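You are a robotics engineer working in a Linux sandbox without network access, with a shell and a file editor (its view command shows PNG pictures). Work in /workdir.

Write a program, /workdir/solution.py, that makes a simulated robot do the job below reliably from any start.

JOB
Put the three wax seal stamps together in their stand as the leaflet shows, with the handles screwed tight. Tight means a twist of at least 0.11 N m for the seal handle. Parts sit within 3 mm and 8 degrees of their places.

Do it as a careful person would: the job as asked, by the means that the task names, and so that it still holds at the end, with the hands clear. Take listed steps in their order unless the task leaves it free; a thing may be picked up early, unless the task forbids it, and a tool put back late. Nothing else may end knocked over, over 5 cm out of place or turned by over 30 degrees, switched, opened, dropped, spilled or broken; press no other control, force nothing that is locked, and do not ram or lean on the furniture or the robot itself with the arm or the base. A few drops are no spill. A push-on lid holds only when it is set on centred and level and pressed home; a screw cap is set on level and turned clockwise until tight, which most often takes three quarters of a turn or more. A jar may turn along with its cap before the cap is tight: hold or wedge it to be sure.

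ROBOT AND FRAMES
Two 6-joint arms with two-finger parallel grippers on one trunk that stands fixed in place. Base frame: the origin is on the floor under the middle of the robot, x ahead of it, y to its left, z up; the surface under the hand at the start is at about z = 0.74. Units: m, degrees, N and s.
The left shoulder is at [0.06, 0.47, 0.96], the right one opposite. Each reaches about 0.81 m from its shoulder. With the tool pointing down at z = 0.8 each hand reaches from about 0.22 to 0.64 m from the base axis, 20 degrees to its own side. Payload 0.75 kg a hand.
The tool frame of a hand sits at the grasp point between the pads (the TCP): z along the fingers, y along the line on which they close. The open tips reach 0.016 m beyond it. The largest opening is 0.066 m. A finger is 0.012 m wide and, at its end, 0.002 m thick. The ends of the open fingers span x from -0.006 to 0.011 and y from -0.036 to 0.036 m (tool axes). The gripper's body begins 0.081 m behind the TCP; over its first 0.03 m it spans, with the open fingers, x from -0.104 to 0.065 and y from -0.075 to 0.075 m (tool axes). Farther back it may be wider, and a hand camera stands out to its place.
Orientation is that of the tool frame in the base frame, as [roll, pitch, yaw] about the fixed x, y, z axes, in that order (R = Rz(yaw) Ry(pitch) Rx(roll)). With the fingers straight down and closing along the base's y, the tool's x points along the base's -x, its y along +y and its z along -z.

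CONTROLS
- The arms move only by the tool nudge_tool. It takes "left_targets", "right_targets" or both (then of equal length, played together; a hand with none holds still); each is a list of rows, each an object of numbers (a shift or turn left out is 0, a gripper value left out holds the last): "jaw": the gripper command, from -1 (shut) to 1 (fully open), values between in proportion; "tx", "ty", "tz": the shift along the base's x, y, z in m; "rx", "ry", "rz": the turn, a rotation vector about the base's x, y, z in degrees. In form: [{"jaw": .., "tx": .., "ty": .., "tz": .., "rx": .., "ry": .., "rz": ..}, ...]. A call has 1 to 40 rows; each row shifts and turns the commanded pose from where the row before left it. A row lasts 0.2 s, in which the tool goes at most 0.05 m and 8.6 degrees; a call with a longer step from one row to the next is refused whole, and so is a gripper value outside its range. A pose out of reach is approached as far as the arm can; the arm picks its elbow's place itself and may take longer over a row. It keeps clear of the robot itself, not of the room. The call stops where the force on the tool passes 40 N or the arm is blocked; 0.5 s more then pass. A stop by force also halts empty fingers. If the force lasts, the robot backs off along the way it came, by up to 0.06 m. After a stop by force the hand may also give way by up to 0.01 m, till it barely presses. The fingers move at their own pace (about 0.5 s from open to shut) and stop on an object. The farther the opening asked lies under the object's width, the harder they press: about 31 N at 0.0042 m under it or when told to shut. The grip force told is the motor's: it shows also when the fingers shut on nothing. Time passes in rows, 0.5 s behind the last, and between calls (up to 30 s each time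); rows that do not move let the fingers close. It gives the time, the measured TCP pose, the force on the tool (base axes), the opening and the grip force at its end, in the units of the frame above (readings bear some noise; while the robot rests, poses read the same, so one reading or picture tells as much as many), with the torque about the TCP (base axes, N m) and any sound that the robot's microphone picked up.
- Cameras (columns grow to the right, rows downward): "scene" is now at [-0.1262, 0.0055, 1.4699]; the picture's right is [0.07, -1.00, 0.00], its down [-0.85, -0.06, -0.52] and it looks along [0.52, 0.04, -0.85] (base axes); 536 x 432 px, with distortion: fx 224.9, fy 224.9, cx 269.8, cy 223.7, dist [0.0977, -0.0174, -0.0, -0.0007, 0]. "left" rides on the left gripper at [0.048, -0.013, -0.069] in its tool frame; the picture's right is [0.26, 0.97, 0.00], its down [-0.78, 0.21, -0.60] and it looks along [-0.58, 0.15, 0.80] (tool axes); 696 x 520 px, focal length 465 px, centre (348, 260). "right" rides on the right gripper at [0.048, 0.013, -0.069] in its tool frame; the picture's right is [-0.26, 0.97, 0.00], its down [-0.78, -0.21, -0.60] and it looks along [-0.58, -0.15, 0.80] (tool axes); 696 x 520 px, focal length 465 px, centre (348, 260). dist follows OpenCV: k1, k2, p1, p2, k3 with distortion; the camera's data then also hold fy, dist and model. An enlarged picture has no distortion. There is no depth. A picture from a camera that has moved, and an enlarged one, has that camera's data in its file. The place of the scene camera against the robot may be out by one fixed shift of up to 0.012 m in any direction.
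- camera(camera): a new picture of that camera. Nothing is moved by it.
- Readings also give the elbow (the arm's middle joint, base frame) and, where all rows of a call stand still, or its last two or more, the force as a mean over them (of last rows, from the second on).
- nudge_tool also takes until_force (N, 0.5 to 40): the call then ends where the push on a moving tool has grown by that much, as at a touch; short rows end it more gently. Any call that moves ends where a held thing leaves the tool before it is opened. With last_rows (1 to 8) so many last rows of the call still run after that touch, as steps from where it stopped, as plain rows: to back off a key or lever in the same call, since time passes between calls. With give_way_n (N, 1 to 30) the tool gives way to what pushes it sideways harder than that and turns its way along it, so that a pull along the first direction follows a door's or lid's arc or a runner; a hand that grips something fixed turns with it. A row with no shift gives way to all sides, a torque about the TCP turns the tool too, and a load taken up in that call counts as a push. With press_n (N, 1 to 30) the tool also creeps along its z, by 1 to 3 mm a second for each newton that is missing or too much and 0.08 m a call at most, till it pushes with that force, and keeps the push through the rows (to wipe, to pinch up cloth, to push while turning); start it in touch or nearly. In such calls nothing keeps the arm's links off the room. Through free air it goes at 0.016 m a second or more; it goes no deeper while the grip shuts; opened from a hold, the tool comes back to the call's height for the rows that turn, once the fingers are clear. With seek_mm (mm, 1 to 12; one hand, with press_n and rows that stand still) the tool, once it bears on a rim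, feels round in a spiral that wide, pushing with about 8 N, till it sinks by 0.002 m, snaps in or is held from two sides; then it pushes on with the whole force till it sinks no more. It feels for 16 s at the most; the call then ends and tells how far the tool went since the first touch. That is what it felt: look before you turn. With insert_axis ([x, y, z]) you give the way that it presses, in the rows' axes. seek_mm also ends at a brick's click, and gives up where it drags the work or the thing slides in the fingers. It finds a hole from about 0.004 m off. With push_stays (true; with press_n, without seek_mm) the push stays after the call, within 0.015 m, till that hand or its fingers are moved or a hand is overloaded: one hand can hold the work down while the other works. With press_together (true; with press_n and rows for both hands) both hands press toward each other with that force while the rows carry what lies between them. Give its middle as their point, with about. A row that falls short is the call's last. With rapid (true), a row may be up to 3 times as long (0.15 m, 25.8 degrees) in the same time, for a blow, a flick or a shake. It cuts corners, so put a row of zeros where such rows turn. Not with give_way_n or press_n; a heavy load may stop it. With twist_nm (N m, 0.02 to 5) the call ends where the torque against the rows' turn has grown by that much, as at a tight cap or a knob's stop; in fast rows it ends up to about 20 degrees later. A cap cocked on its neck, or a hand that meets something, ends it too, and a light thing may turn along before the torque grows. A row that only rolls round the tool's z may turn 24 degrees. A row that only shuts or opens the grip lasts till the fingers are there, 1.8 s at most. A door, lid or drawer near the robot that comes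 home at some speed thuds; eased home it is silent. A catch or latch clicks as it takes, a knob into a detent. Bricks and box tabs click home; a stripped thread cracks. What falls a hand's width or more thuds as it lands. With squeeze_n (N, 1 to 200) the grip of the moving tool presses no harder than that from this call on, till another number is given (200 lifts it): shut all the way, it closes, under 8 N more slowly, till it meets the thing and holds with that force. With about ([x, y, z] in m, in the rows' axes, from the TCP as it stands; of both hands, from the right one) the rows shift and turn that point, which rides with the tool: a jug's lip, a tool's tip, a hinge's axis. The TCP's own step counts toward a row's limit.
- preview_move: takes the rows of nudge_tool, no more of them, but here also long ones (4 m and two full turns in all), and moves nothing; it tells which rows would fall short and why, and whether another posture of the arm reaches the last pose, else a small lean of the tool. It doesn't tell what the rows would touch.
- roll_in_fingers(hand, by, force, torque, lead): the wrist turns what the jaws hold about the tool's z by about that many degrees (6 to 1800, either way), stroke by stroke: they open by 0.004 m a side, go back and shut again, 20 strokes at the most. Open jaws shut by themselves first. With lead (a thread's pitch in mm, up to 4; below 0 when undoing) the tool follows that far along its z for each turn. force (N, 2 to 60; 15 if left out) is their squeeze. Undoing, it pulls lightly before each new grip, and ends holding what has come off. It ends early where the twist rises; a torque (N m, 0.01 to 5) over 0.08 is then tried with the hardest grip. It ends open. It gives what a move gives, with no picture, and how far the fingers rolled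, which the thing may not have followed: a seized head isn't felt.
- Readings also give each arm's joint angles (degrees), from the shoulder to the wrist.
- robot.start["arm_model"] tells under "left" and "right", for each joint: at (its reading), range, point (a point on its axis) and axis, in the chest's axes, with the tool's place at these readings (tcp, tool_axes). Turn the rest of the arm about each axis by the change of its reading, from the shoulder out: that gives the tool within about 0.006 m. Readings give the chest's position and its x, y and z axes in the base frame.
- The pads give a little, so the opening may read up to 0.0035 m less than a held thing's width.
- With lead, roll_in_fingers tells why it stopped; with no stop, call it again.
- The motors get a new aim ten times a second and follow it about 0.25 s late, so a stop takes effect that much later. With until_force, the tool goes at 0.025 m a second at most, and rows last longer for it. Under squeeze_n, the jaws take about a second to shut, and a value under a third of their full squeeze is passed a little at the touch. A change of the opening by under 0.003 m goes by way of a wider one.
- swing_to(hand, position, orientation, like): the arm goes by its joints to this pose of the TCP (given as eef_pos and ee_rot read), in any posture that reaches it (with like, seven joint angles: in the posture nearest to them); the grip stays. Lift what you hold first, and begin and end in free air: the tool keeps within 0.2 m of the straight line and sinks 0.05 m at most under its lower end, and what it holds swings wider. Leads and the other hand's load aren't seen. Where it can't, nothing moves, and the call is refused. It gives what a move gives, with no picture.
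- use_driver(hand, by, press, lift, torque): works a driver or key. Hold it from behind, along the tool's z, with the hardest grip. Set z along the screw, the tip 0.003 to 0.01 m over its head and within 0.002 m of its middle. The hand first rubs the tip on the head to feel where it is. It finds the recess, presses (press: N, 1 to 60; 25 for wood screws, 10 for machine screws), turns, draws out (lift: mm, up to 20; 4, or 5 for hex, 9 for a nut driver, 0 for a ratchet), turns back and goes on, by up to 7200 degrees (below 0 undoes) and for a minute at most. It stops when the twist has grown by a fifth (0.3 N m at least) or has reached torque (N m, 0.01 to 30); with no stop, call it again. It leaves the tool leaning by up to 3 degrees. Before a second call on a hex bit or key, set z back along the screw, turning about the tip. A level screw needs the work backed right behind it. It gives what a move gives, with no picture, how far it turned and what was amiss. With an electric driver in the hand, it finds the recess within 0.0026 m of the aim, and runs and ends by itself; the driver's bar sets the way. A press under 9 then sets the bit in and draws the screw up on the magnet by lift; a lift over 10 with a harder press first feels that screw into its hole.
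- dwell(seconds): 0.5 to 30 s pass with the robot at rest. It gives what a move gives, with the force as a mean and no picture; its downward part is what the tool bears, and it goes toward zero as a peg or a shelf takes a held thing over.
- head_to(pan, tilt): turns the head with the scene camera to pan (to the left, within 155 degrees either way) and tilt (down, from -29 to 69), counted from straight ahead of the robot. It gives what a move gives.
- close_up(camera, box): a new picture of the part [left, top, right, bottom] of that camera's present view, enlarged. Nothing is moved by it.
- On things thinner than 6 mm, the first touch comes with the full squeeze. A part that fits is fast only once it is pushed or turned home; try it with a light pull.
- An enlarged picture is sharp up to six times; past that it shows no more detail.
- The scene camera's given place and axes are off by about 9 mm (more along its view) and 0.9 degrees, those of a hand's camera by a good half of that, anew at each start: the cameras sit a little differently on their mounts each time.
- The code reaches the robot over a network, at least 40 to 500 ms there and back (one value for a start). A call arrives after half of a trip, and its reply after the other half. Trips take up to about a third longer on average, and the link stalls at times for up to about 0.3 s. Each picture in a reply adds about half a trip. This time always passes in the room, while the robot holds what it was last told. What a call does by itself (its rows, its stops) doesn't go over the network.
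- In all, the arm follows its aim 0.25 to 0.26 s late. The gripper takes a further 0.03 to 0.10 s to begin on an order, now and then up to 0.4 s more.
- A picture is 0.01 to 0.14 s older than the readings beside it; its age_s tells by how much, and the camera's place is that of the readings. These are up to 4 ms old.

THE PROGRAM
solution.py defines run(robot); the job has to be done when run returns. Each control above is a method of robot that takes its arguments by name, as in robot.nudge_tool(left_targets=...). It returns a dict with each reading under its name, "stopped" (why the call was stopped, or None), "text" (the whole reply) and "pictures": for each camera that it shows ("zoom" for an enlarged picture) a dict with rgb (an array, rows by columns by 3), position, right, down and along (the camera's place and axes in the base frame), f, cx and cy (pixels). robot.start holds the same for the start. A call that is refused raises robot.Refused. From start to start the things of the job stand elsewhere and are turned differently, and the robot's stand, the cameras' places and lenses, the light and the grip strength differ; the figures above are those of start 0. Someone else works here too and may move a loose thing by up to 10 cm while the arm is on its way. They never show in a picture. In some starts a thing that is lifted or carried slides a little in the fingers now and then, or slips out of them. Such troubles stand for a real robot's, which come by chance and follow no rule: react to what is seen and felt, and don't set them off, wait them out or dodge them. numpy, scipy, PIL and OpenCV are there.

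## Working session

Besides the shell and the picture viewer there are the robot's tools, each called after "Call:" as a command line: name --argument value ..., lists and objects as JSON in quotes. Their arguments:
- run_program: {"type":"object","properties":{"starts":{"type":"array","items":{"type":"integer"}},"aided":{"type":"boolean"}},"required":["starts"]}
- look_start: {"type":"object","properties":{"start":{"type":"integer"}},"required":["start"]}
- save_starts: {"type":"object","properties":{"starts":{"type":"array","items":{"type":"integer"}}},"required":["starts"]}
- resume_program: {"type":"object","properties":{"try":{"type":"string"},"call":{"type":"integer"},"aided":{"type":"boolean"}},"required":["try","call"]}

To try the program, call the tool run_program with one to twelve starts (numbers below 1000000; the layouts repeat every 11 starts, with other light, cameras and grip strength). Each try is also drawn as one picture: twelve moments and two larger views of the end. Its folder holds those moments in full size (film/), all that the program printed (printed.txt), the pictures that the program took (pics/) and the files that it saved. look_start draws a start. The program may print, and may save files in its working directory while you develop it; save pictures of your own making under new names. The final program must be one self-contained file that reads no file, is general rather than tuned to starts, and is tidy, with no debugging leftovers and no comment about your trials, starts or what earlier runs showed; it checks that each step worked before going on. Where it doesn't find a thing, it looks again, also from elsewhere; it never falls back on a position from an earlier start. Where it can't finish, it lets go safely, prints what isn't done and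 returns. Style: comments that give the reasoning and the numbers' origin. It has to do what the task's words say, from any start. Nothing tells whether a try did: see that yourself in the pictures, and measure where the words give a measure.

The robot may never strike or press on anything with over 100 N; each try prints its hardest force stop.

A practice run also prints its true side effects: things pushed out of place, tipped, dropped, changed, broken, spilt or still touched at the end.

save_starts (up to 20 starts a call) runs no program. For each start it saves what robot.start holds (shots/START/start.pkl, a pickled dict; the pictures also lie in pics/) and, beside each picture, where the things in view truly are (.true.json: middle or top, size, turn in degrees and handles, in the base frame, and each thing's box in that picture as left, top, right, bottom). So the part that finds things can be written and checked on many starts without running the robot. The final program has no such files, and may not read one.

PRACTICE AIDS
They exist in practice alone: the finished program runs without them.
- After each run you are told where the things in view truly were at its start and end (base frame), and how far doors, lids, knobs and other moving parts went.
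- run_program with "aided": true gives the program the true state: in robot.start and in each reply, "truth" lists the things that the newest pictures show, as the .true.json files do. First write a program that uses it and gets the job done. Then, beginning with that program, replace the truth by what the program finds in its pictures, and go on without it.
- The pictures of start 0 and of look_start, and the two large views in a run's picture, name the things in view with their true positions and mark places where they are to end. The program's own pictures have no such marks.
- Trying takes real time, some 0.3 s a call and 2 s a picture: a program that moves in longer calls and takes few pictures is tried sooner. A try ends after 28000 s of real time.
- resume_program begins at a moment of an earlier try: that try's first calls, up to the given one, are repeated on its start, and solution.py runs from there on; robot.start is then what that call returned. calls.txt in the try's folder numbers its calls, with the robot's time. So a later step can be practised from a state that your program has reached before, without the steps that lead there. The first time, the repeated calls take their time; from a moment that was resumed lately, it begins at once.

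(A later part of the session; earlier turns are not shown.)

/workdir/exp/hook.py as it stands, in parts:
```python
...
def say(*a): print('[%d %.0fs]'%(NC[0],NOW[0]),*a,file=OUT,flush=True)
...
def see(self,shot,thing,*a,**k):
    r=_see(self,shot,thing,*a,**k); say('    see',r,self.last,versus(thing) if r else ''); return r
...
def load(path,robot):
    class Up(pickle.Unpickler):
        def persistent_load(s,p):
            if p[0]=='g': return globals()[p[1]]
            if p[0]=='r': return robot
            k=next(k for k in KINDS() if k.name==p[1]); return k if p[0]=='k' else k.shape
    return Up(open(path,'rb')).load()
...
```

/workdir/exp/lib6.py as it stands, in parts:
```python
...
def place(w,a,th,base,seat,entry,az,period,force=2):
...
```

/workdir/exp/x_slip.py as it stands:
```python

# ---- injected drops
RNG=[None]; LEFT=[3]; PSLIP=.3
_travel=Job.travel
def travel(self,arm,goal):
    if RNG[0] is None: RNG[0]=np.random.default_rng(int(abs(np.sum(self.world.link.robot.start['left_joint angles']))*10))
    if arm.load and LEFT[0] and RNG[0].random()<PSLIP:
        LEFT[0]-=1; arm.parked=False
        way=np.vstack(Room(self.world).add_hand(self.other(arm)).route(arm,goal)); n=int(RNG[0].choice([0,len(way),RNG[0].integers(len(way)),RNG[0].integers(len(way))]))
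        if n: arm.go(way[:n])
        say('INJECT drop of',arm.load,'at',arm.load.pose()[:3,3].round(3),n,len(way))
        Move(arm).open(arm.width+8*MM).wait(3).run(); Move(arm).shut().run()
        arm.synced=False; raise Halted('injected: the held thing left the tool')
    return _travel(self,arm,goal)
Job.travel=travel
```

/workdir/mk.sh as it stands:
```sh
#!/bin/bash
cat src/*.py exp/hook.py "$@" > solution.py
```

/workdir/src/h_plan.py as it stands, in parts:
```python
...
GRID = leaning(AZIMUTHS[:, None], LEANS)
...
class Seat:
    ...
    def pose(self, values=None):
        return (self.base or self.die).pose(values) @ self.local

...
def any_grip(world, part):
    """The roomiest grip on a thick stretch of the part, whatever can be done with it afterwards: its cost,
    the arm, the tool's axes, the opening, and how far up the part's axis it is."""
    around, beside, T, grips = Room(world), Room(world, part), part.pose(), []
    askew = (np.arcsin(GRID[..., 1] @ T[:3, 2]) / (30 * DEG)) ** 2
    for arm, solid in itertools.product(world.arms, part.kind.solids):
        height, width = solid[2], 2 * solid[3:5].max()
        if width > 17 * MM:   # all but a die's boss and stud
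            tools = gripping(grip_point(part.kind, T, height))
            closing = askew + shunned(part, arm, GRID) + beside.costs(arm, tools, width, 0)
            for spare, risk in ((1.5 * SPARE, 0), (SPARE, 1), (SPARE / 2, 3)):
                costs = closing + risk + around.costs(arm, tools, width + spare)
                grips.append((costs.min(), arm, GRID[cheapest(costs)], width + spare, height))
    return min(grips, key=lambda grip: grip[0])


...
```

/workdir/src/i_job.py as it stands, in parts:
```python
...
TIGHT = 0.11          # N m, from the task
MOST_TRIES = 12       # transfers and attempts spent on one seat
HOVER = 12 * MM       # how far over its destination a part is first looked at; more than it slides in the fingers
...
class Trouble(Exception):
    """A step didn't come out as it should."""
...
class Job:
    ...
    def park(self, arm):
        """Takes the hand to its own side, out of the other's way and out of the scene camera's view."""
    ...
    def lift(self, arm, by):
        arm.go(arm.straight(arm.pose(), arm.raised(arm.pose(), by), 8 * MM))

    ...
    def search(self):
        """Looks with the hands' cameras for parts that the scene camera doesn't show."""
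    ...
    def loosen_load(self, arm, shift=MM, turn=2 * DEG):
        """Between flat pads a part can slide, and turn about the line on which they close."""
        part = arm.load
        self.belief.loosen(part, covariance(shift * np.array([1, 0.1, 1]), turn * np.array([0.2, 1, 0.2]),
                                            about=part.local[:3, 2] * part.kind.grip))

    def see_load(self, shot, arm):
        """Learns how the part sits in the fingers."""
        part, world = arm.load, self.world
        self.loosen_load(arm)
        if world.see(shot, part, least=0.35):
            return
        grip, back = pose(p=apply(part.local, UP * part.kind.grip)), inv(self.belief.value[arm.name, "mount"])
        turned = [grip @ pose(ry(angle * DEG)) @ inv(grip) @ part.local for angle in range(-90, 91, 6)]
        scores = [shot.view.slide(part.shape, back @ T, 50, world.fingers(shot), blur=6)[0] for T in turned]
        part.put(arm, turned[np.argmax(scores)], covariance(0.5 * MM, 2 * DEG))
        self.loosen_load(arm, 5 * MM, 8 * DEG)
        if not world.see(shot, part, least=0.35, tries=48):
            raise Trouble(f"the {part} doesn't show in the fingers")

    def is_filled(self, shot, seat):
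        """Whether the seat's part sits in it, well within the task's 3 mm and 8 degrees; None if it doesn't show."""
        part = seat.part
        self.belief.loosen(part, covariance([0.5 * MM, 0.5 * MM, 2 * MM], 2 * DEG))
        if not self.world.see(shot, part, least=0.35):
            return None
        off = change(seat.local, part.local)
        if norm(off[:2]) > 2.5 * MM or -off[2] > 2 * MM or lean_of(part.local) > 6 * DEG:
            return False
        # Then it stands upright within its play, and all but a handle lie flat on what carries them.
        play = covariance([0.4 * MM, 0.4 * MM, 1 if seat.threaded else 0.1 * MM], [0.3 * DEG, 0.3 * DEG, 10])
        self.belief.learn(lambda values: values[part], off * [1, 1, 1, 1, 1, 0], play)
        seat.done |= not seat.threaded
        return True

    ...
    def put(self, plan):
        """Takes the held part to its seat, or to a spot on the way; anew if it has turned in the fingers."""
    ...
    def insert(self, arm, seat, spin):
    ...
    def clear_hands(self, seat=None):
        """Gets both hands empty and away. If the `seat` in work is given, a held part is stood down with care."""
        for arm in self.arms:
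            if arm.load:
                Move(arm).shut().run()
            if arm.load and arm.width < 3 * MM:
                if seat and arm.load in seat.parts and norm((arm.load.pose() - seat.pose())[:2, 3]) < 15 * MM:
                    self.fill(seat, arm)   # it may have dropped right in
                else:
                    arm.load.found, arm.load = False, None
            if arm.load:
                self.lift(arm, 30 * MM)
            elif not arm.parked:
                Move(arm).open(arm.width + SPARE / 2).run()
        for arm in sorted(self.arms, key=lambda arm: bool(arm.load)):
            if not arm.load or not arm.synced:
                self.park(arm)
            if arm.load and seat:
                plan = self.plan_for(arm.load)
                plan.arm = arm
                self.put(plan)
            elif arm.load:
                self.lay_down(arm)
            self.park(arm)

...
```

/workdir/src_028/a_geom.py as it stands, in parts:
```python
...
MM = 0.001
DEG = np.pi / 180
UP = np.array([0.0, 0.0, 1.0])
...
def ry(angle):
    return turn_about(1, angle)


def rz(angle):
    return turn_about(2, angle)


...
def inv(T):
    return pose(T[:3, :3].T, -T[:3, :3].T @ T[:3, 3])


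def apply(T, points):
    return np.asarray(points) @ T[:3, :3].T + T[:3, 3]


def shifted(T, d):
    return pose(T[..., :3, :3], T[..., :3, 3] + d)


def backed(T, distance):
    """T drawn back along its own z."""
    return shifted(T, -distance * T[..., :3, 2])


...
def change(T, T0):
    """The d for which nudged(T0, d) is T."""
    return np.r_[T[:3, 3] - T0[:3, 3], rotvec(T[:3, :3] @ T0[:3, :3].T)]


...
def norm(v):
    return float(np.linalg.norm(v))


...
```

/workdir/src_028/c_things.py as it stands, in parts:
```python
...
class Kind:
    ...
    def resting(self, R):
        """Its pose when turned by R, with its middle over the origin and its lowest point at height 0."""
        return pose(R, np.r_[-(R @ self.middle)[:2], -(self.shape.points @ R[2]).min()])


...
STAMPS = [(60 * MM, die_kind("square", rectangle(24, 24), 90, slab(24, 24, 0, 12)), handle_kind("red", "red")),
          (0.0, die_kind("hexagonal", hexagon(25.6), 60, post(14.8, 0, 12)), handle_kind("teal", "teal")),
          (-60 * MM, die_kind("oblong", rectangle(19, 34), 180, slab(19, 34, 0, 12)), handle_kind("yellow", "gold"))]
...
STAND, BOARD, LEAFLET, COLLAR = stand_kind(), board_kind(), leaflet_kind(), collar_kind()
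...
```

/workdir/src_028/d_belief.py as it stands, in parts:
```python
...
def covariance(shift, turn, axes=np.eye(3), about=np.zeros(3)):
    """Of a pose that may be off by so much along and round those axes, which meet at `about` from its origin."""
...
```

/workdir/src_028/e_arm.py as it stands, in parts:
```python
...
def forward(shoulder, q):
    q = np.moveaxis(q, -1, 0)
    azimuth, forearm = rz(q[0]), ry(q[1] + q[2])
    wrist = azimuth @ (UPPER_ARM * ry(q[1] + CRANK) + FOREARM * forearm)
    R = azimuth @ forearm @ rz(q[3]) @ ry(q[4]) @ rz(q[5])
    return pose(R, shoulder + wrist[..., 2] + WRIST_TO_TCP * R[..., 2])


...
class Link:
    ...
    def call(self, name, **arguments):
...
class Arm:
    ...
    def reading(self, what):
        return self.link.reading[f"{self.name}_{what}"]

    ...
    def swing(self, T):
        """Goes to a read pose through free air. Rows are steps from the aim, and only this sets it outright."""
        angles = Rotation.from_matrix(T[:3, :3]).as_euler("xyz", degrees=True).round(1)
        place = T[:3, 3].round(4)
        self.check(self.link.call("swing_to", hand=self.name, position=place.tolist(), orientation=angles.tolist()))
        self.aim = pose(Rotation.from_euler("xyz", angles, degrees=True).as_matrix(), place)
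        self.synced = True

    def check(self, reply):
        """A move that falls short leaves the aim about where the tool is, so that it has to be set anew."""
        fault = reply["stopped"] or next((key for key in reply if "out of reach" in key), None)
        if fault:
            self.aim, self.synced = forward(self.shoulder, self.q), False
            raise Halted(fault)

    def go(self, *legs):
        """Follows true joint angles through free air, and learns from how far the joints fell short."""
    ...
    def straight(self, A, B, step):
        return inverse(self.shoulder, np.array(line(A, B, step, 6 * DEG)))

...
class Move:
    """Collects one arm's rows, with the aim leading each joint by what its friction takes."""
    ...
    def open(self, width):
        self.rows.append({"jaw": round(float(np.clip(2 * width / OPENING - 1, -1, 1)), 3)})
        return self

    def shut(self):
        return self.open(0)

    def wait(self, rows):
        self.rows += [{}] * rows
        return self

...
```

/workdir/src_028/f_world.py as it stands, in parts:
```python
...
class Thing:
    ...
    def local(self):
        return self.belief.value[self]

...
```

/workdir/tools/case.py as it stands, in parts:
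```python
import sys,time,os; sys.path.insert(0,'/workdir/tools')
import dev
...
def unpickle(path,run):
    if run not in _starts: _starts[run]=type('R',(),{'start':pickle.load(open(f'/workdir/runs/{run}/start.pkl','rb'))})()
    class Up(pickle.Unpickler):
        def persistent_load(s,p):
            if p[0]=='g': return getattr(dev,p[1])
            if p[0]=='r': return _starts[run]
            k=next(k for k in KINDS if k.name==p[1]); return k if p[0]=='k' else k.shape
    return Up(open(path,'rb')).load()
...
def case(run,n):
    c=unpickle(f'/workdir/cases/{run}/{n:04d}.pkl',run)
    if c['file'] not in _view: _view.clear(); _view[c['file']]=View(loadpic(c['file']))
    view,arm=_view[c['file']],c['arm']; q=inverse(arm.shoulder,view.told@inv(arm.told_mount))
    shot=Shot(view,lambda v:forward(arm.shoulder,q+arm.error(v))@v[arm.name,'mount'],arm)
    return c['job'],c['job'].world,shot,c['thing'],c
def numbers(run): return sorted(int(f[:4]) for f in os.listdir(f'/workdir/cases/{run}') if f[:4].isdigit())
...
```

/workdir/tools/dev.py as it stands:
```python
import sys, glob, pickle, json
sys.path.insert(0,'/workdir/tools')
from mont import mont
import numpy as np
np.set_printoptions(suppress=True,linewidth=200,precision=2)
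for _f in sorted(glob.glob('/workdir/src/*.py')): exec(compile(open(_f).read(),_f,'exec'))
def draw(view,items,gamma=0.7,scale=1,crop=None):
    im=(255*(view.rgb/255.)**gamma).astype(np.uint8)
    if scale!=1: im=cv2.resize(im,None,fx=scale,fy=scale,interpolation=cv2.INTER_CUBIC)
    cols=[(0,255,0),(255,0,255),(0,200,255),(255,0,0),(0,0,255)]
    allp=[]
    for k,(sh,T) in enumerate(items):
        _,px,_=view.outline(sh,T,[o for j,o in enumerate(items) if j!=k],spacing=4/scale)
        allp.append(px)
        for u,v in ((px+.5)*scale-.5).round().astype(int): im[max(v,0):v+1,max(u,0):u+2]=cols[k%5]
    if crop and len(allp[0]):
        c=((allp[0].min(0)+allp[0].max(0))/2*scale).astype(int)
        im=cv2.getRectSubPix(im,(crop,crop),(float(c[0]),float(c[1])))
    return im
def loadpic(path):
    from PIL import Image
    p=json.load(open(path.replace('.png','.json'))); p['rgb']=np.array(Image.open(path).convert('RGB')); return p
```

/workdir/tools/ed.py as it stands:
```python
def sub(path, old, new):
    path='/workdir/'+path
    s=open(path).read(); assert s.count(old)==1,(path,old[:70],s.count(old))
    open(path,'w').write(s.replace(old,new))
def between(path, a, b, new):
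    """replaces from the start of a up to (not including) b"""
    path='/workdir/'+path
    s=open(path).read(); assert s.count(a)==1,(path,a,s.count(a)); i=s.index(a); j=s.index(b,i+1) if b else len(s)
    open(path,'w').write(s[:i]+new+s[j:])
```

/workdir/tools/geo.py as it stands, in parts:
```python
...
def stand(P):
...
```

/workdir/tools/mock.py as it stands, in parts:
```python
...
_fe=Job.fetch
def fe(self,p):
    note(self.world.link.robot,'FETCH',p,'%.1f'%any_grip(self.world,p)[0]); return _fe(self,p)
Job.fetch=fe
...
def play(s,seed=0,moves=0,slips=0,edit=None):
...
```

```bash
cd /workdir && python3 - <<'E'
import sys; sys.path.insert(0,'tools')
from ed import *
between('src/i_job.py','''    def see_load(self, shot, arm):''','''    def is_filled''','''    def see_load(self, shot, arm):
        """Learns how the part sits in the fingers, even if it has slid to their tips or swung round."""
        part, world = arm.load, self.world
        self.loosen_load(arm)
        if world.see(shot, part, least=0.35):
            return
        held, grip = part.local, pose(p=apply(part.local, UP * part.kind.grip))

        def evidence(angle):
            part.put(arm, grip @ pose(ry(angle)) @ inv(grip) @ held, covariance(0.5 * MM, 2 * DEG))
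            self.loosen_load(arm, 7 * MM, 6 * DEG)
            fit = world.fit(shot, part, 32)
            return (fit.support - 0.25) * fit.count

        evidence(max(np.arange(-90, 91, 12) * DEG, key=evidence))   # leaves it at the best angle
        if not world.see(shot, part, least=0.35, tries=32):
            raise Trouble(f"the {part} doesn't show in the fingers")

''')
E
sed -n '/def see_load/,/def is_filled/p' src/i_job.py | tail -8; cat tools/ed.py
cat > /tmp/t2.py <<'E'
import sys,time; sys.path.insert(0,'/workdir/tools')
from case import *
j,w,shot,thing,c=case('032_start65',81); before=thing.local; t=time.time()
try: j.see_load(shot,c['arm'])
except Trouble as e: print(e)
print((change(thing.local,before)*U).round(1),time.time()-t, (apply(thing.pose(),thing.kind.middle)).round(4).tolist(),[ (t['centre'],t.get('tilt')) for t in c['truth'] if 'hex' in t['name']])
E
python3 /tmp/t2.py
```

```text
            fit = world.fit(shot, part, 32)
            return (fit.support - 0.25) * fit.count

        evidence(max(np.arange(-90, 91, 12) * DEG, key=evidence))   # leaves it at the best angle
        if not world.see(shot, part, least=0.35, tries=32):
            raise Trouble(f"the {part} doesn't show in the fingers")

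    def is_filled(self, shot, seat):
def sub(path, old, new):
    path='/workdir/'+path
    s=open(path).read(); assert s.count(old)==1,(path,old[:70],s.count(old))
    open(path,'w').write(s.replace(old,new))
def between(path, a, b, new):
    """replaces from the start of a up to (not including) b"""
    path='/workdir/'+path
    s=open(path).read(); assert s.count(a)==1,(path,a,s.count(a)); i=s.index(a); j=s.index(b,i+1) if b else len(s)
    open(path,'w').write(s[:i]+new+s[j:])
[13.1 -0.5 11.8 -0.6  5.8 -1.4] 4.899171829223633 [0.544, -0.0796, 0.7909] [([0.54, -0.084, 0.792], 3)]
```

```bash
cd /workdir && python3 - <<'E'
import sys; sys.path.insert(0,'tools')
from ed import *
sub('src/i_job.py','''        def evidence(angle):
            part.put(arm, grip @ pose(ry(angle)) @ inv(grip) @ held, covariance(0.5 * MM, 2 * DEG))
            self.loosen_load(arm, 7 * MM, 6 * DEG)
            fit = world.fit(shot, part, 32)
            return (fit.support - 0.25) * fit.count

        evidence(max(np.arange(-90, 91, 12) * DEG, key=evidence))   # leaves it at the best angle
''','''        def suppose(angle):
            part.put(arm, grip @ pose(ry(angle)) @ inv(grip) @ held, covariance(0.5 * MM, 2 * DEG))
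            self.loosen_load(arm, 7 * MM, 6 * DEG)

        def evidence(angle):   # how many more of its edge points are found than chance would give
            suppose(angle)
            fit = world.fit(shot, part, 32)
            return (fit.support - 0.25) * fit.count

        suppose(max(np.arange(-90, 91, 12) * DEG, key=evidence))
''')
sub('src/i_job.py','MOST_TRIES = 12 ','MOST_TRIES = 24 ')
sub('src/i_job.py','''            if arm.load:
                self.lift(arm, 30 * MM)
            elif''','''            if arm.load:
                self.lift(arm, 30 * MM)
                if not arm.synced:
                    arm.swing(arm.aim)
            elif''')
sub('src/i_job.py','''            if not arm.load or not arm.synced:
                self.park(arm)
            if arm.load and seat:''','''            if arm.load and seat:''')
sub('src/e_arm.py','''        self.check(self.link.call("swing_to", hand=self.name, position=place.tolist(), orientation=angles.tolist()))
''','''        self.check(self.link.call("swing_to", hand=self.name, position=place.tolist(), orientation=angles.tolist(),
                                  like=list(self.reading("joint angles"))))
''')
E
ls cases; (timeout 560 python3 tools/replay.py 032_start59 420 >/dev/null 2>&1; ls cases/032_start59 | wc -l)
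```

```text
020_start1
020_start2
020_start6
020_start9
032_start65
208
```

```bash
cd /workdir && python3 - <<'E'
import pickle,collections
L=pickle.load(open('/workdir/runs/032_start59/log.pkl','rb'))
print(collections.Counter((l[0],'left_eef_pos' in l[2],'left_joint angles' in l[2],'right_joint angles' in l[2]) for l in L)); print(type(L[0][2].get('left_joint angles')),L[0][2].get('left_joint angles'))
E
cat > /tmp/t3.py <<'E'
import sys,time; sys.path.insert(0,'/workdir/tools')
from case import *
rng=np.random.default_rng(0); run='032_start59'; seen=set()
for n in numbers(run):
    c=unpickle(f'/workdir/cases/{run}/{n:04d}.pkl',run)
    if c['thing'].base is not c['arm']: continue
    j,w,shot,thing,c=case(run,n); arm=c['arm']
    if thing.kind.name in seen and rng.random()<.7: continue
    seen.add(thing.kind.name)
    if not w.see(shot,thing): continue
    true=thing.local; res=[]
    for ang,sl in ((0,12),(20,0),(-35,6),(60,-5)):
        g=pose(p=apply(true,UP*thing.kind.grip)); T=g@pose(ry(ang*DEG))@inv(g)@true; T=shifted(T,T[:3,2]*sl*MM)
        thing.put(arm,T,covariance(.5*MM,DEG))
        try: j.see_load(shot,arm); res.append('%.1fmm/%.0f'%(norm(apply(thing.local,thing.kind.middle)-apply(true,thing.kind.middle))*1e3,norm(thing.local[:3,2]-true[:3,2])/DEG))
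        except Trouble: res.append('none')
    print(n,thing,res,flush=True)
E
timeout 500 python3 /tmp/t3.py
```

```text
Counter({('nudge_tool', True, True, True): 372, ('camera', False, False, False): 80, ('close_up', False, False, False): 50, ('swing_to', True, True, True): 4, ('head_to', True, True, True): 1})
<class 'list'> [59.7, 10.0, 0.0, 75.3, 0.0, 95.4, 59.6]
24 square die ['9.0mm/4', '1.0mm/2', '1.1mm/2', '0.9mm/1']
36 oblong die ['0.2mm/0', '0.1mm/0', '0.2mm/0', '0.2mm/0']
50 hexagonal die ['0.1mm/0', '0.1mm/0', '0.2mm/1', '0.2mm/0']
81 collar ['0.0mm/0', '0.1mm/0', '0.1mm/0', '0.1mm/0']
84 collar ['0.1mm/0', '0.0mm/0', '0.1mm/0', '0.0mm/0']
99 collar ['0.2mm/0', '0.2mm/0', '0.2mm/0', '0.2mm/0']
116 teal handle ['0.2mm/0', '0.2mm/1', '0.2mm/0', '0.2mm/0']
120 teal handle ['0.2mm/1', '0.2mm/1', '0.2mm/0', '0.1mm/0']
167 red handle ['0.9mm/6', '4.3mm/20', '0.8mm/6', '0.9mm/8']
186 red handle ['0.7mm/0', '1.0mm/0', '0.9mm/0', '1.0mm/0']
190 red handle ['0.3mm/0', '0.4mm/0', '0.4mm/0', '0.4mm/0']
```

```bash
cd /workdir && cat > /tmp/t4.py <<'E'
import re,glob,collections,numpy as np
S=collections.defaultdict(list)
for f in glob.glob('/workdir/runs/0(2[4-8]|32)_*/dbg.txt'.replace('(2[4-8]|32)','[23][2-8]')):
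    if not re.search(r'/0(2[4568]|32)_',f): continue
    hold=None
    for l in open(f):
        m=re.search(r'reach_for -> True (\w)',l)
        if m: a=m.group(1)
        m=re.search(r'\] transfer plan (.*?) \[',l)
        if m: p=m.group(1); hold=None
        if 'pick -> True' in l: hold=(a,p)
        if 'withdraw ->' in l or 'RAISED' in l: hold=None
        m=re.search(r'see (\w+) #(\d+) (\w) (.*?) sup ([\d.]+) n (\d+) sur ([\d.]+)',l)
        if m and hold==(m.group(3),m.group(4)): S[p.split()[-1]].append((float(m.group(5)),int(m.group(6)),float(m.group(7)),f.split('/')[-2],m.group(2)))
for k,v in S.items():
    a=np.array([x[:3] for x in v]); print(k,len(v),'sup',np.percentile(a[:,0],[0,2,5,10,50,90]).round(2),'n',np.percentile(a[:,1],[0,5,50]),'sur',np.percentile(a[:,2],[50,90,98,100]).round(0))
    print('   ',sorted(v)[:6])
E
python3 /tmp/t4.py
cat > /tmp/t3.py <<'E'
import sys,time; sys.path.insert(0,'/workdir/tools')
from case import *
run='032_start59'
for n in numbers(run):
    c=unpickle(f'/workdir/cases/{run}/{n:04d}.pkl',run)
    if c['thing'].base is not c['arm']: continue
    j,w,shot,thing,c=case(run,n); arm=c['arm']
    f=w.fit(shot,thing,16); w.see(shot,thing)
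    true=thing.local; res=[]
    for sl in (4,6,9,12,15):
        T=shifted(true,true[:3,2]*sl*MM)
        thing.put(arm,T,covariance(.5*MM,DEG)); j.loosen_load(arm)
        g=w.fit(shot,thing,16); res.append('%.2f:%.0f'%(g.support,norm(apply(g.T,thing.kind.middle)-apply(f.T,thing.kind.middle))*1e3))
    print(n,thing,'%.2f'%f.support,f.count,res,flush=True)
E
timeout 500 python3 /tmp/t3.py
```

```text
die 188 sup [0.12 0.47 0.51 0.53 0.61 0.66] n [ 79. 240. 282.] sur [ 1.  2.  4. 11.]
    [(0.12, 101, 0.3, '032_start65', '82'), (0.14, 359, 8.7, '032_start65', '81'), (0.44, 318, 0.1, '025_start4', '58'), (0.45, 320, 1.6, '025_start4', '56'), (0.48, 271, 0.3, '032_start63', '45'), (0.48, 334, 0.2, '025_start4', '36')]
collar 186 sup [0.52 0.54 0.58 0.6  0.7  0.77] n [ 66. 118. 138.] sur [ 0.  1.  5. 16.]
    [(0.52, 136, 0.6, '032_start65', '194'), (0.53, 127, 0.7, '026_start11', '141'), (0.53, 188, 1.6, '032_start57', '131'), (0.54, 68, 4.3, '032_start58', '140'), (0.54, 140, 0.5, '026_start7', '87'), (0.54, 162, 0.0, '032_start63', '89')]
handle 229 sup [0.46 0.5  0.51 0.52 0.6  0.66] n [ 83.  170.4 204. ] sur [ 1.  3.  9. 17.]
    [(0.46, 236, 5.7, '024_start2', '219'), (0.47, 219, 0.3, '025_start4', '131'), (0.49, 240, 2.1, '032_start57', '257'), (0.5, 169, 0.9, '032_start59', '233'), (0.5, 185, 4.5, '025_start4', '233'), (0.5, 197, 0.1, '025_start4', '190')]
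24 square die 0.62 258 ['0.61:2', '0.61:2', '0.58:4', '0.43:9', '0.25:15']
26 square die 0.62 261 ['0.62:1', '0.61:1', '0.56:3', '0.42:9', '0.36:13']
36 oblong die 0.60 329 ['0.60:0', '0.60:0', '0.60:0', '0.27:11', '0.25:12']
38 oblong die 0.58 329 ['0.58:0', '0.58:0', '0.53:2', '0.25:11', '0.26:14']
50 hexagonal die 0.54 260 ['0.51:0', '0.50:0', '0.23:3', '0.24:11', '0.23:11']
56 hexagonal die 0.52 265 ['0.50:1', '0.49:1', '0.49:2', '0.23:14', '0.24:15']
58 hexagonal die 0.57 262 ['0.58:0', '0.56:0', '0.55:1', '0.24:13', '0.25:15']
81 collar 0.66 159 ['0.65:0', '0.65:0', '0.61:1', '0.23:13', '0.22:14']
84 collar 0.70 158 ['0.69:0', '0.69:0', '0.67:1', '0.22:13', '0.23:15']
99 collar 0.76 156 ['0.75:0', '0.75:0', '0.74:0', '0.24:13', '0.23:13']
102 collar 0.67 158 ['0.67:0', '0.66:0', '0.47:3', '0.27:13', '0.27:13']
116 teal handle 0.63 204 ['0.64:0', '0.63:0', '0.61:0', '0.29:9', '0.19:10']
120 teal handle 0.60 204 ['0.60:0', '0.60:0', '0.49:1', '0.28:8', '0.18:10']
167 red handle 0.57 153 ['0.55:0', '0.55:0', '0.52:1', '0.10:11', '0.05:15']
181 red handle 0.58 196 ['0.58:0', '0.57:0', '0.57:0', '0.25:9', '0.08:15']
186 red handle 0.62 186 ['0.62:0', '0.61:0', '0.54:2', '0.29:9', '0.26:13']
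190 red handle 0.64 185 ['0.63:0', '0.63:0', '0.60:1', '0.28:10', '0.28:13']
```

```bash
cd /workdir && python3 - <<'E'
import sys; sys.path.insert(0,'tools')
from ed import *
sub('src/i_job.py','''        if world.see(shot, part, least=0.35):
            return
        held''','''        if world.see(shot, part, least=0.45):   # a die's stud alone, which matches after any slide, gives 0.4
            return
        held''')
sub('exp/x_slip.py','''        Move(arm).open(arm.width+8*MM).wait(3).run(); Move(arm).shut().run()
''','''        if RNG[0].random()<.25: say('INJECT only a halt')
        else:
            Move(arm).open(arm.width+8*MM).wait(3).run(); arm.go(arm.straight(arm.pose(),backed(arm.pose(),20*MM),10*MM)); Move(arm).shut().run()
        arm.aim=forward(arm.shoulder,arm.q) if 0 else arm.aim
''')
E
sed -i '/if 0 else arm.aim/d' exp/x_slip.py
(python3 tools/mock.py 22 23 24 25 26 > /tmp/m1.txt 2>&1 & python3 tools/mock.py 27 28 29 30 31 32 > /tmp/m2.txt 2>&1; wait); cut -c1-200 /tmp/m1.txt /tmp/m2.txt
```

```text
L0 seed 0 ok picks 11 sim 972 pics 97 cpu 18 []
L1 seed 0 ok picks 10 sim 932 pics 93 cpu 14 []
L2 seed 0 ok picks 11 sim 952 pics 97 cpu 25 []
L3 seed 0 ok picks 14 sim 1120 pics 113 cpu 28 []
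L4 seed 0 ok picks 11 sim 982 pics 97 cpu 17 []
L5 seed 0 ok picks 12 sim 994 pics 101 cpu 19 []
L6 seed 0 ok picks 10 sim 943 pics 93 cpu 21 []
L7 seed 0 ok picks 9 sim 891 pics 89 cpu 19 []
L8 seed 0 ok picks 11 sim 1015 pics 101 cpu 22 []
L9 seed 0 ok picks 11 sim 969 pics 97 cpu 20 []
L10 seed 0 ok picks 13 sim 1027 pics 105 cpu 22 []
```

```bash
cd /workdir && cat > /tmp/mc.py <<'E'
import sys; sys.path.insert(0,'/workdir/tools')
from mock import *
import mock
for seed in range(int(sys.argv[1]),int(sys.argv[2])):
    rng=np.random.default_rng(seed)
    def edit(poses):
        poses=list(poses); kinds=[None]*3+[s[1] for s in STAMPS]+[COLLAR]*3+[s[2] for s in STAMPS]
        for i in rng.choice(np.arange(3,12),3,replace=False):
            for _ in range(200):
                k=kinds[i]; p=np.r_[rng.uniform(.235,.7),rng.uniform(-.3,.35)]
                R=rz(rng.random()*6.3)@k.rests[-1][0][:3,:3]
                b=apply(inv(poses[1]),np.r_[p,0]); d=max(abs(b[0])-.1,abs(b[1])-.265); z=.749 if d<0 else .74
                T=shifted(k.resting(R),np.r_[p,z]); pts=apply(T,k.shape.points)
                s=apply(inv(poses[0]),pts); bb=apply(inv(poses[1]),pts); dd=np.maximum(abs(bb[:,0])-.1,abs(bb[:,1])-.265)
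                if (np.maximum(abs(s[:,0])-.042,abs(s[:,1])-.108)).min()<.003 or (dd.min()<0<dd.max()) or pts[:,0].min()<.21 or apply(inv(poses[2]),pts)[:,0].max()>-.02: continue
                if min(norm((apply(poses[j],kinds[j].middle))[:2]-p) for j in range(3,12) if j!=i)<.055: continue
                poses[i]=T; break
        return poses
    play(22+seed%11,seed,1,1,edit)
E
(timeout 570 python3 /tmp/mc.py 100 114 > /tmp/m1.txt 2>&1 & timeout 570 python3 /tmp/mc.py 114 128 > /tmp/m2.txt 2>&1; wait); grep -h '^L' /tmp/m1.txt /tmp/m2.txt | cut -c1-250
```

```text
L1 seed 100 UNDONE ['collar', 'teal handle'] picks 11 sim 1040 pics 140 cpu 49 []
L2 seed 101 ok picks 14 sim 1082 pics 112 cpu 26 []
L3 seed 102 ok picks 16 sim 1209 pics 124 cpu 35 []
L4 seed 103 ok picks 15 sim 1122 pics 116 cpu 32 []
L5 seed 104 ok picks 14 sim 1062 pics 111 cpu 32 []
L6 seed 105 ok picks 13 sim 1057 pics 110 cpu 27 []
L7 seed 106 ok picks 14 sim 1091 pics 112 cpu 26 []
L8 seed 107 UNDONE ['collar', 'teal handle'] picks 14 sim 1218 pics 154 cpu 102 []
L9 seed 108 ok picks 15 sim 1069 pics 115 cpu 27 []
L10 seed 109 ok picks 19 sim 1194 pics 129 cpu 35 []
L0 seed 110 ok picks 14 sim 1073 pics 113 cpu 42 []
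L1 seed 111 UNDONE ['collar', 'teal handle'] picks 12 sim 1056 pics 141 cpu 92 []
L4 seed 114 ok picks 13 sim 1048 pics 107 cpu 31 []
L5 seed 115 ok picks 19 sim 1218 pics 128 cpu 42 []
L6 seed 116 ok picks 16 sim 1132 pics 120 cpu 38 []
L7 seed 117 ok picks 13 sim 1041 pics 110 cpu 30 []
L8 seed 118 ok picks 13 sim 1077 pics 111 cpu 37 []
L9 seed 119 ok picks 14 sim 1075 pics 113 cpu 25 []
L10 seed 120 ok picks 17 sim 1205 pics 125 cpu 35 []
L0 seed 121 ok picks 16 sim 1148 pics 121 cpu 38 []
L1 seed 122 ok picks 14 sim 1090 pics 112 cpu 22 []
L2 seed 123 UNDONE ['square die', 'collar', 'red handle'] picks 11 sim 786 pics 109 cpu 79 []
L3 seed 124 ok picks 18 sim 1246 pics 130 cpu 33 []
L4 seed 125 ok picks 17 sim 1148 pics 123 cpu 35 []
L5 seed 126 ok picks 14 sim 1065 pics 111 cpu 29 []
L6 seed 127 UNDONE ['collar', 'teal handle'] picks 12 sim 1056 pics 139 cpu 95 []
```

```bash
cd /workdir && cat /tmp/m1.txt /tmp/m2.txt | awk '/^L/{p=($4=="UNDONE")} p' | grep -v -E '^    \[.*pick' | uniq -c | cut -c1-150 | awk '{k=$0; gsub(/^ *[0-9]+ /,"",k); if(!(k in s)||/^ *[0-9]+ L/){print}; s[k]=1; if(/^ *[0-9]+ L/) delete s}' | head -60
```

```text
      1 L1 seed 100 UNDONE ['collar', 'teal handle'] picks 11 sim 1040 pics 140 cpu 49 []
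      1     FETCH hexagonal die 0.0
      1     MOVED hexagonal die [0.36 0.38 0.75]
      1     Trouble: the hexagonal die isn't in the fingers.
      1     SLIP collar [ 0.57 -0.04  0.75] 0
      1     Trouble: left the tool.
      1     FETCH collar inf
      1     Trouble: the collar is out of reach.
      1        screw red handle 14 strokes l az22 l35 b37
      1        screw yellow handle 16 strokes r az90 l40 b41
      1 L8 seed 107 UNDONE ['collar', 'teal handle'] picks 14 sim 1218 pics 154 cpu 102 []
      1     SLIP collar [0.6  0.1  0.76] 90
      1     Trouble: left the tool.
      1     [19.1]
      1     MOVED collar [ 0.26 -0.15  0.75]
      1     Trouble: the collar isn't where it was.
      1     FETCH collar inf
      1     Trouble: the collar is out of reach.
      1        screw red handle 18 strokes l az7 l40 b39
      1        screw yellow handle 22 strokes r az75 l45 b39
      1 L1 seed 111 UNDONE ['collar', 'teal handle'] picks 12 sim 1056 pics 141 cpu 92 []
      1 /workdir/src/h_plan.py:278: RuntimeWarning: invalid value encountered in arcsin
      1   off = np.arcsin(np.abs(GRID[..., 1] @ axis))
      1 L2 seed 123 UNDONE ['square die', 'collar', 'red handle'] picks 11 sim 786 pics 109 cpu 79 []
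      1     FETCH square die inf
      1     Trouble: the square die is out of reach.
      1     [1.4]
      1     MOVED collar [ 0.39 -0.25  0.75]
      1     Trouble: the collar isn't where it was.
      1     SLIP collar [ 0.42 -0.23  0.76] 90
      1     Trouble: left the tool.
      1     FETCH collar 0.5
      1     pick collar [ 0.41 -0.23] t90 r az-38 l-5 b88 -> [ 0.28 -0.32] t89 r az15 l-5 b122
      1        screw teal handle 18 strokes l az0 l40 b40
      1        screw yellow handle 16 strokes r az90 l40 b42
      1 L6 seed 127 UNDONE ['collar', 'teal handle'] picks 12 sim 1056 pics 139 cpu 95 []
      1     [6.9]
      1     MOVED square die [0.28 0.24 0.75]
      1     Trouble: the square die isn't where it was.
      1     SLIP collar [ 0.56 -0.08  0.75] 0
      1     Trouble: left the tool.
      1     FETCH collar inf
      1     Trouble: the collar is out of reach.
      1        screw red handle 14 strokes l az22 l35 b37
      1        screw yellow handle 16 strokes r az90 l40 b42
```

```bash
cd /workdir && python3 - <<'E'
import sys; sys.path.insert(0,'tools')
from ed import *
sub('src/h_plan.py',"        off = np.arcsin(np.abs(GRID[..., 1] @ axis))\n","        off = np.abs(GRID[..., 1] @ axis)   # the sine, which is near enough to the angle\n")
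sub('src/h_plan.py',"askew = (np.arcsin(GRID[..., 1] @ T[:3, 2]) / (30 * DEG)) ** 2","askew = (2 * GRID[..., 1] @ T[:3, 2]) ** 2   # 1 for fingers that close 30 degrees off square")
sub('tools/mock.py',"""'%.1f'%any_grip(self.world,p)[0]); return _fe(self,p)""","""'%.1f'%any_grip(self.world,p)[0],'at',apply(p.pose(),p.kind.middle).round(3).tolist(),'st',(apply(inv(self.stand.pose())@p.pose(),p.kind.middle)*1e3).round(),'axis',p.pose()[:3,2])
    if not np.isfinite(any_grip(self.world,p)[0]):
        for s in self.seats:
            if p in s.parts and not s.part: s.tries+=8
    return _fe(self,p)""")
E
for s in 100 107 111 123 127; do python3 /tmp/mc.py $s $((s+1)) 2>&1 | grep -E '^L|inf' | uniq | cut -c1-150 & [ $s = 107 -o $s = 123 ] && wait; done; wait
```

```text
L1 seed 100 UNDONE ['collar', 'teal handle'] picks 11 sim 842 pics 98 cpu 37 []
    FETCH collar inf at [0.566, -0.036, 0.756] st [ 26. -56.   6.] axis [0. 0. 1.]
L8 seed 107 UNDONE ['collar', 'teal handle'] picks 14 sim 1012 pics 112 cpu 66 []
    FETCH collar inf at [0.606, 0.103, 0.758] st [16. 83.  9.] axis [0.25 0.97 0.  ]
L1 seed 111 UNDONE ['collar', 'teal handle'] picks 12 sim 859 pics 99 cpu 55 []
    FETCH collar inf at [0.566, 0.081, 0.758] st [26. 61.  9.] axis [-0.7   0.72  0.  ]
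L2 seed 123 UNDONE ['square die', 'collar', 'red handle'] picks 11 sim 786 pics 88 cpu 63 []
    FETCH square die inf at [0.649, 0.033, 0.751] st [109.  13.   2.] axis [ 0.03  0.99 -0.14]
L6 seed 127 UNDONE ['collar', 'teal handle'] picks 12 sim 858 pics 97 cpu 53 []
    FETCH collar inf at [0.56, -0.081, 0.756] st [  20. -101.    7.] axis [0. 0. 1.]
```

```bash
cd /workdir && ./mk.sh exp/x_slip.py; python3 -m py_compile solution.py; rm -rf __pycache__
```

```text
(no output)
```

Call:
run_program --starts '[67,68,69,70,71,74,75,76]' --aided true

```text
start 67: the program ran to its end; ended at 1141 s after 548 calls; force stops 0; side effects: none; picture: runs/033_start67/film.png
truly, at the start (base frame, m): square seal die middle [0.374, -0.067, 0.761], turned -110.0 degrees; seal collar middle [0.667, 0.317, 0.746], turned -123.0 degrees; hexagonal seal die middle [0.602, 0.198, 0.77], turned 109.0 degrees; seal collar middle [0.478, 0.22, 0.755], turned 77.0 degrees; oblong seal die middle [0.365, 0.316, 0.761], turned 23.0 degrees; seal collar middle [0.622, -0.273, 0.746], turned 40.0 degrees; seal handle middle [0.598, -0.212, 0.785], turned -34.0 degrees; seal handle middle [0.373, 0.188, 0.776], turned -17.0 degrees; seal handle middle [0.52, -0.136, 0.785], turned 78.0 degrees; seal project board middle [0.515, 0.02, 0.748], turned -90.0 degrees; seal stand middle [0.54, 0.02, 0.76], turned -90.0 degrees
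truly, at the end (base frame, m): square seal die middle [0.54, 0.079, 0.786], turned -93.0 degrees; hexagonal seal die middle [0.54, 0.019, 0.786], turned 85.0 degrees; oblong seal die middle [0.54, -0.041, 0.786], turned -92.0 degrees; seal handle middle [0.54, 0.079, 0.835], turned 40.0 degrees; seal handle middle [0.54, 0.019, 0.835], turned -65.0 degrees; seal handle middle [0.54, -0.041, 0.835], turned 75.0 degrees
Trouble: injected: the held thing left the tool.
Trouble: injected: the held thing left the tool.
Trouble: injected: the held thing left the tool.
All three stamps stand assembled and tight.
sim 1139 s, 548 calls, 148 pictures, cpu 81

start 68: the program ran to its end; ended at 1896 s after 1083 calls; force stops 0; side effects: none; picture: runs/033_start68/film.png
truly, at the start (base frame, m): square seal die middle [0.549, -0.187, 0.77], turned -33.0 degrees; seal collar middle [0.384, 0.237, 0.746], turned 91.0 degrees; hexagonal seal die middle [0.58, 0.274, 0.77], turned 142.0 degrees; seal collar middle [0.481, -0.114, 0.755], turned -114.0 degrees; oblong seal die middle [0.345, 0.102, 0.761], turned 65.0 degrees; seal collar middle [0.439, -0.243, 0.755], turned 130.0 degrees; seal handle middle [0.379, -0.062, 0.753], turned 85.0 degrees; seal handle middle [0.315, 0.266, 0.776], turned 136.0 degrees; seal handle middle [0.452, 0.16, 0.785], turned 116.0 degrees; seal stand middle [0.54, 0.02, 0.76], turned -90.0 degrees; seal project board middle [0.515, 0.02, 0.748], turned -90.0 degrees
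truly, at the end (base frame, m): square seal die middle [0.54, 0.08, 0.786], turned -93.0 degrees; hexagonal seal die middle [0.539, 0.02, 0.786], turned 85.0 degrees; oblong seal die middle [0.539, -0.041, 0.786], turned 88.0 degrees; seal handle middle [0.54, 0.08, 0.835], turned 31.0 degrees; seal handle middle [0.539, 0.02, 0.835], turned -150.0 degrees; seal handle middle [0.539, -0.041, 0.835], turned 81.0 degrees
Trouble: stopped in row 8 (right hand): the held thing left the tool; the commanded pose is now the measured one.
Trouble: injected: the held thing left the tool.
Trouble: injected: the held thing left the tool.
Trouble: stopped in row 7 (right hand): the held thing left the tool; the commanded pose is now the measured one.
Trouble: the hexagonal die isn't where it was.
Trouble: left hand out of reach, approached as far as the arm can.
Trouble: stopped in row 1 (left hand): the held thing left the tool; the commanded pose is now the measured one.
More trouble: stopped in row 1 (left hand): the held thing left the tool; the commanded pose is now the measured one.
Trouble: the red handle doesn't show square in its seat.
All three stamps stand assembled and tight.
sim 1895 s, 1083 calls, 306 pictures, cpu 182

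start 69: the program ran to its end; ended at 1322 s after 666 calls; force stops 0; side effects: none; picture: runs/033_start69/film.png
truly, at the start (base frame, m): square seal die middle [0.62, -0.265, 0.77], turned 174.0 degrees; seal collar middle [0.661, 0.12, 0.755], turned 162.0 degrees; hexagonal seal die middle [0.565, -0.248, 0.77], turned 43.0 degrees; seal collar middle [0.447, 0.098, 0.748], turned 89.0 degrees; oblong seal die middle [0.488, 0.232, 0.77], turned -146.0 degrees; seal collar middle [0.479, 0.038, 0.755], turned 15.0 degrees; seal handle middle [0.695, -0.19, 0.755], turned 95.0 degrees; seal handle middle [0.548, 0.269, 0.776], turned -19.0 degrees; seal handle middle [0.383, 0.001, 0.776], turned 29.0 degrees; seal project board middle [0.565, -0.03, 0.748], turned -90.0 degrees; seal stand middle [0.59, -0.03, 0.76], turned -90.0 degrees
truly, at the end (base frame, m): square seal die middle [0.591, 0.03, 0.786], turned 177.0 degrees; hexagonal seal die middle [0.59, -0.03, 0.786], turned 85.0 degrees; oblong seal die middle [0.59, -0.089, 0.786], turned 88.0 degrees; seal handle middle [0.591, 0.03, 0.835], turned 26.0 degrees; seal handle middle [0.59, -0.03, 0.835], turned -140.0 degrees; seal handle middle [0.59, -0.089, 0.835], turned 44.0 degrees
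Trouble: injected: the held thing left the tool.
Trouble: injected: the held thing left the tool.
Trouble: injected: the held thing left the tool.
All three stamps stand assembled and tight.
sim 1321 s, 666 calls, 176 pictures, cpu 94

start 70: the program ran to its end; ended at 321 s after 235 calls; force stops 0; side effects: none; picture: runs/033_start70/film.png
truly, at the start (base frame, m): square seal die middle [0.476, 0.341, 0.761], turned -168.0 degrees; seal collar middle [0.438, 0.26, 0.755], turned 54.0 degrees; hexagonal seal die middle [0.631, -0.16, 0.765], turned -112.0 degrees; seal collar middle [0.508, -0.132, 0.755], turned 17.0 degrees; oblong seal die middle [0.59, 0.185, 0.77], turned 74.0 degrees; seal collar middle [0.383, 0.066, 0.746], turned -170.0 degrees; seal handle middle [0.536, -0.281, 0.754], turned -3.0 degrees; seal handle middle [0.354, 0.203, 0.776], turned 101.0 degrees; seal handle middle [0.305, -0.149, 0.776], turned -104.0 degrees; seal project board middle [0.515, 0.02, 0.748], turned -90.0 degrees; seal stand middle [0.54, 0.02, 0.76], turned -90.0 degrees; wax seal leaflet middle [0.786, 0.018, 0.873], turned -94.0 degrees
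truly, at the end (base frame, m): square seal die middle [0.539, 0.081, 0.786], turned -180.0 degrees; hexagonal seal die middle [0.631, -0.16, 0.765], turned -112.0 degrees; oblong seal die middle [0.601, 0.08, 0.758], turned 92.0 degrees; seal collar middle [0.383, 0.066, 0.746], turned -170.0 degrees; seal handle middle [0.536, -0.281, 0.754], turned -3.0 degrees; seal handle middle [0.354, 0.203, 0.776], turned 101.0 degrees; seal handle middle [0.305, -0.149, 0.776], turned -104.0 degrees
Trouble: injected: the held thing left the tool.
Trouble: injected: the held thing left the tool.
Trouble: the oblong die is out of reach.
Trouble: the oblong die is out of reach.
Trouble: the oblong die is out of reach.
Trouble: the oblong die is out of reach.
Trouble: the oblong die is out of reach.
Trouble: the oblong die is out of reach.
Trouble: the oblong die is out of reach.
Trouble: the oblong die is out of reach.
Trouble: the oblong die is out of reach.
Trouble: the oblong die is out of reach.
Trouble: the oblong die is out of reach.
Trouble: the oblong die is out of reach.
Trouble: the oblong die is out of reach.
Trouble: the oblong die is out of reach.
Trouble: the oblong die is out of reach.
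ENOUGH
sim 310 s, 235 calls, 147 pictures, cpu 114

start 71: the program ran to its end; ended at 1356 s after 566 calls; force stops 0; side effects: none; picture: runs/033_start71/film.png
truly, at the start (base frame, m): square seal die middle [0.612, -0.237, 0.77], turned -47.0 degrees; seal collar middle [0.628, -0.099, 0.746], turned 137.0 degrees; hexagonal seal die middle [0.51, 0.369, 0.761], turned -175.0 degrees; seal collar middle [0.596, 0.319, 0.746], turned 15.0 degrees; oblong seal die middle [0.337, 0.117, 0.761], turned -145.0 degrees; seal collar middle [0.604, -0.191, 0.755], turned 53.0 degrees; seal handle middle [0.457, 0.028, 0.785], turned 5.0 degrees; seal handle middle [0.523, 0.27, 0.785], turned 101.0 degrees; seal handle middle [0.445, -0.281, 0.753], turned -1.0 degrees; seal project board middle [0.515, 0.02, 0.748], turned -90.0 degrees; seal stand middle [0.54, 0.02, 0.76], turned -90.0 degrees
truly, at the end (base frame, m): seal collar middle [0.539, 0.08, 0.792], turned 15.0 degrees; oblong seal die middle [0.539, -0.041, 0.786], turned -92.0 degrees; seal handle middle [0.54, 0.079, 0.835], turned 22.0 degrees; seal handle middle [0.54, 0.019, 0.835], turned 54.0 degrees; seal handle middle [0.539, -0.041, 0.835], turned 136.0 degrees
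Trouble: the collar isn't where it was.
Trouble: injected: the held thing left the tool.
All three stamps stand assembled and tight.
sim 1354 s, 566 calls, 138 pictures, cpu 79

start 74: the program ran to its end; ended at 1774 s after 801 calls; force stops 0; side effects: none; picture: runs/033_start74/film.png
truly, at the start (base frame, m): square seal die middle [0.408, 0.143, 0.761], turned 114.0 degrees; seal collar middle [0.537, -0.104, 0.755], turned -111.0 degrees; hexagonal seal die middle [0.416, -0.178, 0.761], turned 40.0 degrees; seal collar middle [0.58, 0.378, 0.746], turned -174.0 degrees; oblong seal die middle [0.604, 0.33, 0.761], turned -121.0 degrees; seal collar middle [0.682, 0.12, 0.748], turned -91.0 degrees; seal handle middle [0.504, -0.048, 0.785], turned -34.0 degrees; seal handle middle [0.424, 0.01, 0.776], turned 61.0 degrees; seal handle middle [0.552, -0.174, 0.785], turned 72.0 degrees; seal project board middle [0.565, 0.02, 0.748], turned -90.0 degrees; seal stand middle [0.59, 0.02, 0.76], turned -90.0 degrees
truly, at the end (base frame, m): square seal die middle [0.59, 0.079, 0.786], turned 87.0 degrees; hexagonal seal die middle [0.59, 0.019, 0.786], turned 85.0 degrees; oblong seal die middle [0.59, -0.041, 0.786], turned -92.0 degrees; seal handle middle [0.59, 0.079, 0.835], turned -12.0 degrees; seal handle middle [0.59, 0.019, 0.835], turned 144.0 degrees; seal handle middle [0.59, -0.041, 0.835], turned 149.0 degrees
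Trouble: injected: the held thing left the tool.
Trouble: injected: the held thing left the tool.
Trouble: injected: the held thing left the tool.
All three stamps stand assembled and tight.
sim 1770 s, 801 calls, 202 pictures, cpu 122

start 75: the program ran to its end; ended at 1474 s after 718 calls; force stops 0; side effects: none; picture: runs/033_start75/film.png
truly, at the start (base frame, m): square seal die middle [0.422, 0.182, 0.77], turned 87.0 degrees; seal collar middle [0.626, 0.276, 0.748], turned -92.0 degrees; hexagonal seal die middle [0.57, -0.204, 0.77], turned -84.0 degrees; seal collar middle [0.519, 0.284, 0.755], turned -56.0 degrees; oblong seal die middle [0.498, 0.226, 0.77], turned -77.0 degrees; seal collar middle [0.641, -0.131, 0.746], turned 112.0 degrees; seal handle middle [0.336, 0.004, 0.776], turned 31.0 degrees; seal handle middle [0.365, 0.231, 0.776], turned -146.0 degrees; seal handle middle [0.367, -0.19, 0.776], turned -23.0 degrees; seal project board middle [0.515, 0.02, 0.748], turned -90.0 degrees; seal stand middle [0.54, 0.02, 0.76], turned -90.0 degrees
truly, at the end (base frame, m): square seal die middle [0.54, 0.08, 0.786], turned 87.0 degrees; hexagonal seal die middle [0.54, 0.02, 0.786], turned -95.0 degrees; seal collar middle [0.54, 0.081, 0.792], turned 173.0 degrees; oblong seal die middle [0.539, -0.04, 0.786], turned -92.0 degrees; seal handle middle [0.54, 0.08, 0.835], turned 32.0 degrees; seal handle middle [0.54, 0.02, 0.835], turned 151.0 degrees; seal handle middle [0.539, -0.04, 0.835], turned -67.0 degrees
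Trouble: injected: the held thing left the tool.
Trouble: injected: the held thing left the tool.
Trouble: the collar isn't where it was.
Trouble: injected: the held thing left the tool.
Trouble: the collar isn't where it was.
All three stamps stand assembled and tight.
sim 1472 s, 718 calls, 205 pictures, cpu 114

start 76: the program ran to its end; ended at 1354 s after 666 calls; force stops 0; side effects: none; picture: runs/033_start76/film.png
truly, at the start (base frame, m): square seal die middle [0.381, -0.197, 0.761], turned 126.0 degrees; seal collar middle [0.399, 0.076, 0.748], turned 87.0 degrees; hexagonal seal die middle [0.606, -0.084, 0.77], turned 104.0 degrees; seal collar middle [0.595, 0.153, 0.755], turned -110.0 degrees; oblong seal die middle [0.416, 0.236, 0.761], turned -100.0 degrees; seal collar middle [0.542, -0.225, 0.755], turned -77.0 degrees; seal handle middle [0.572, -0.281, 0.785], turned 169.0 degrees; seal handle middle [0.521, 0.176, 0.785], turned -109.0 degrees; seal handle middle [0.353, -0.278, 0.776], turned 11.0 degrees; seal project board middle [0.515, -0.08, 0.748], turned -90.0 degrees; seal stand middle [0.54, -0.08, 0.76], turned -90.0 degrees
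truly, at the end (base frame, m): square seal die middle [0.541, -0.019, 0.786], turned 177.0 degrees; hexagonal seal die middle [0.541, -0.079, 0.786], turned 85.0 degrees; oblong seal die middle [0.54, -0.139, 0.786], turned -92.0 degrees; seal handle middle [0.541, -0.019, 0.835], turned 166.0 degrees; seal handle middle [0.541, -0.079, 0.835], turned 130.0 degrees; seal handle middle [0.54, -0.139, 0.835], turned -19.0 degrees
Trouble: injected: the held thing left the tool.
Trouble: injected: the held thing left the tool.
More trouble: injected: the held thing left the tool.
All three stamps stand assembled and tight.
sim 1349 s, 666 calls, 200 pictures, cpu 95
```

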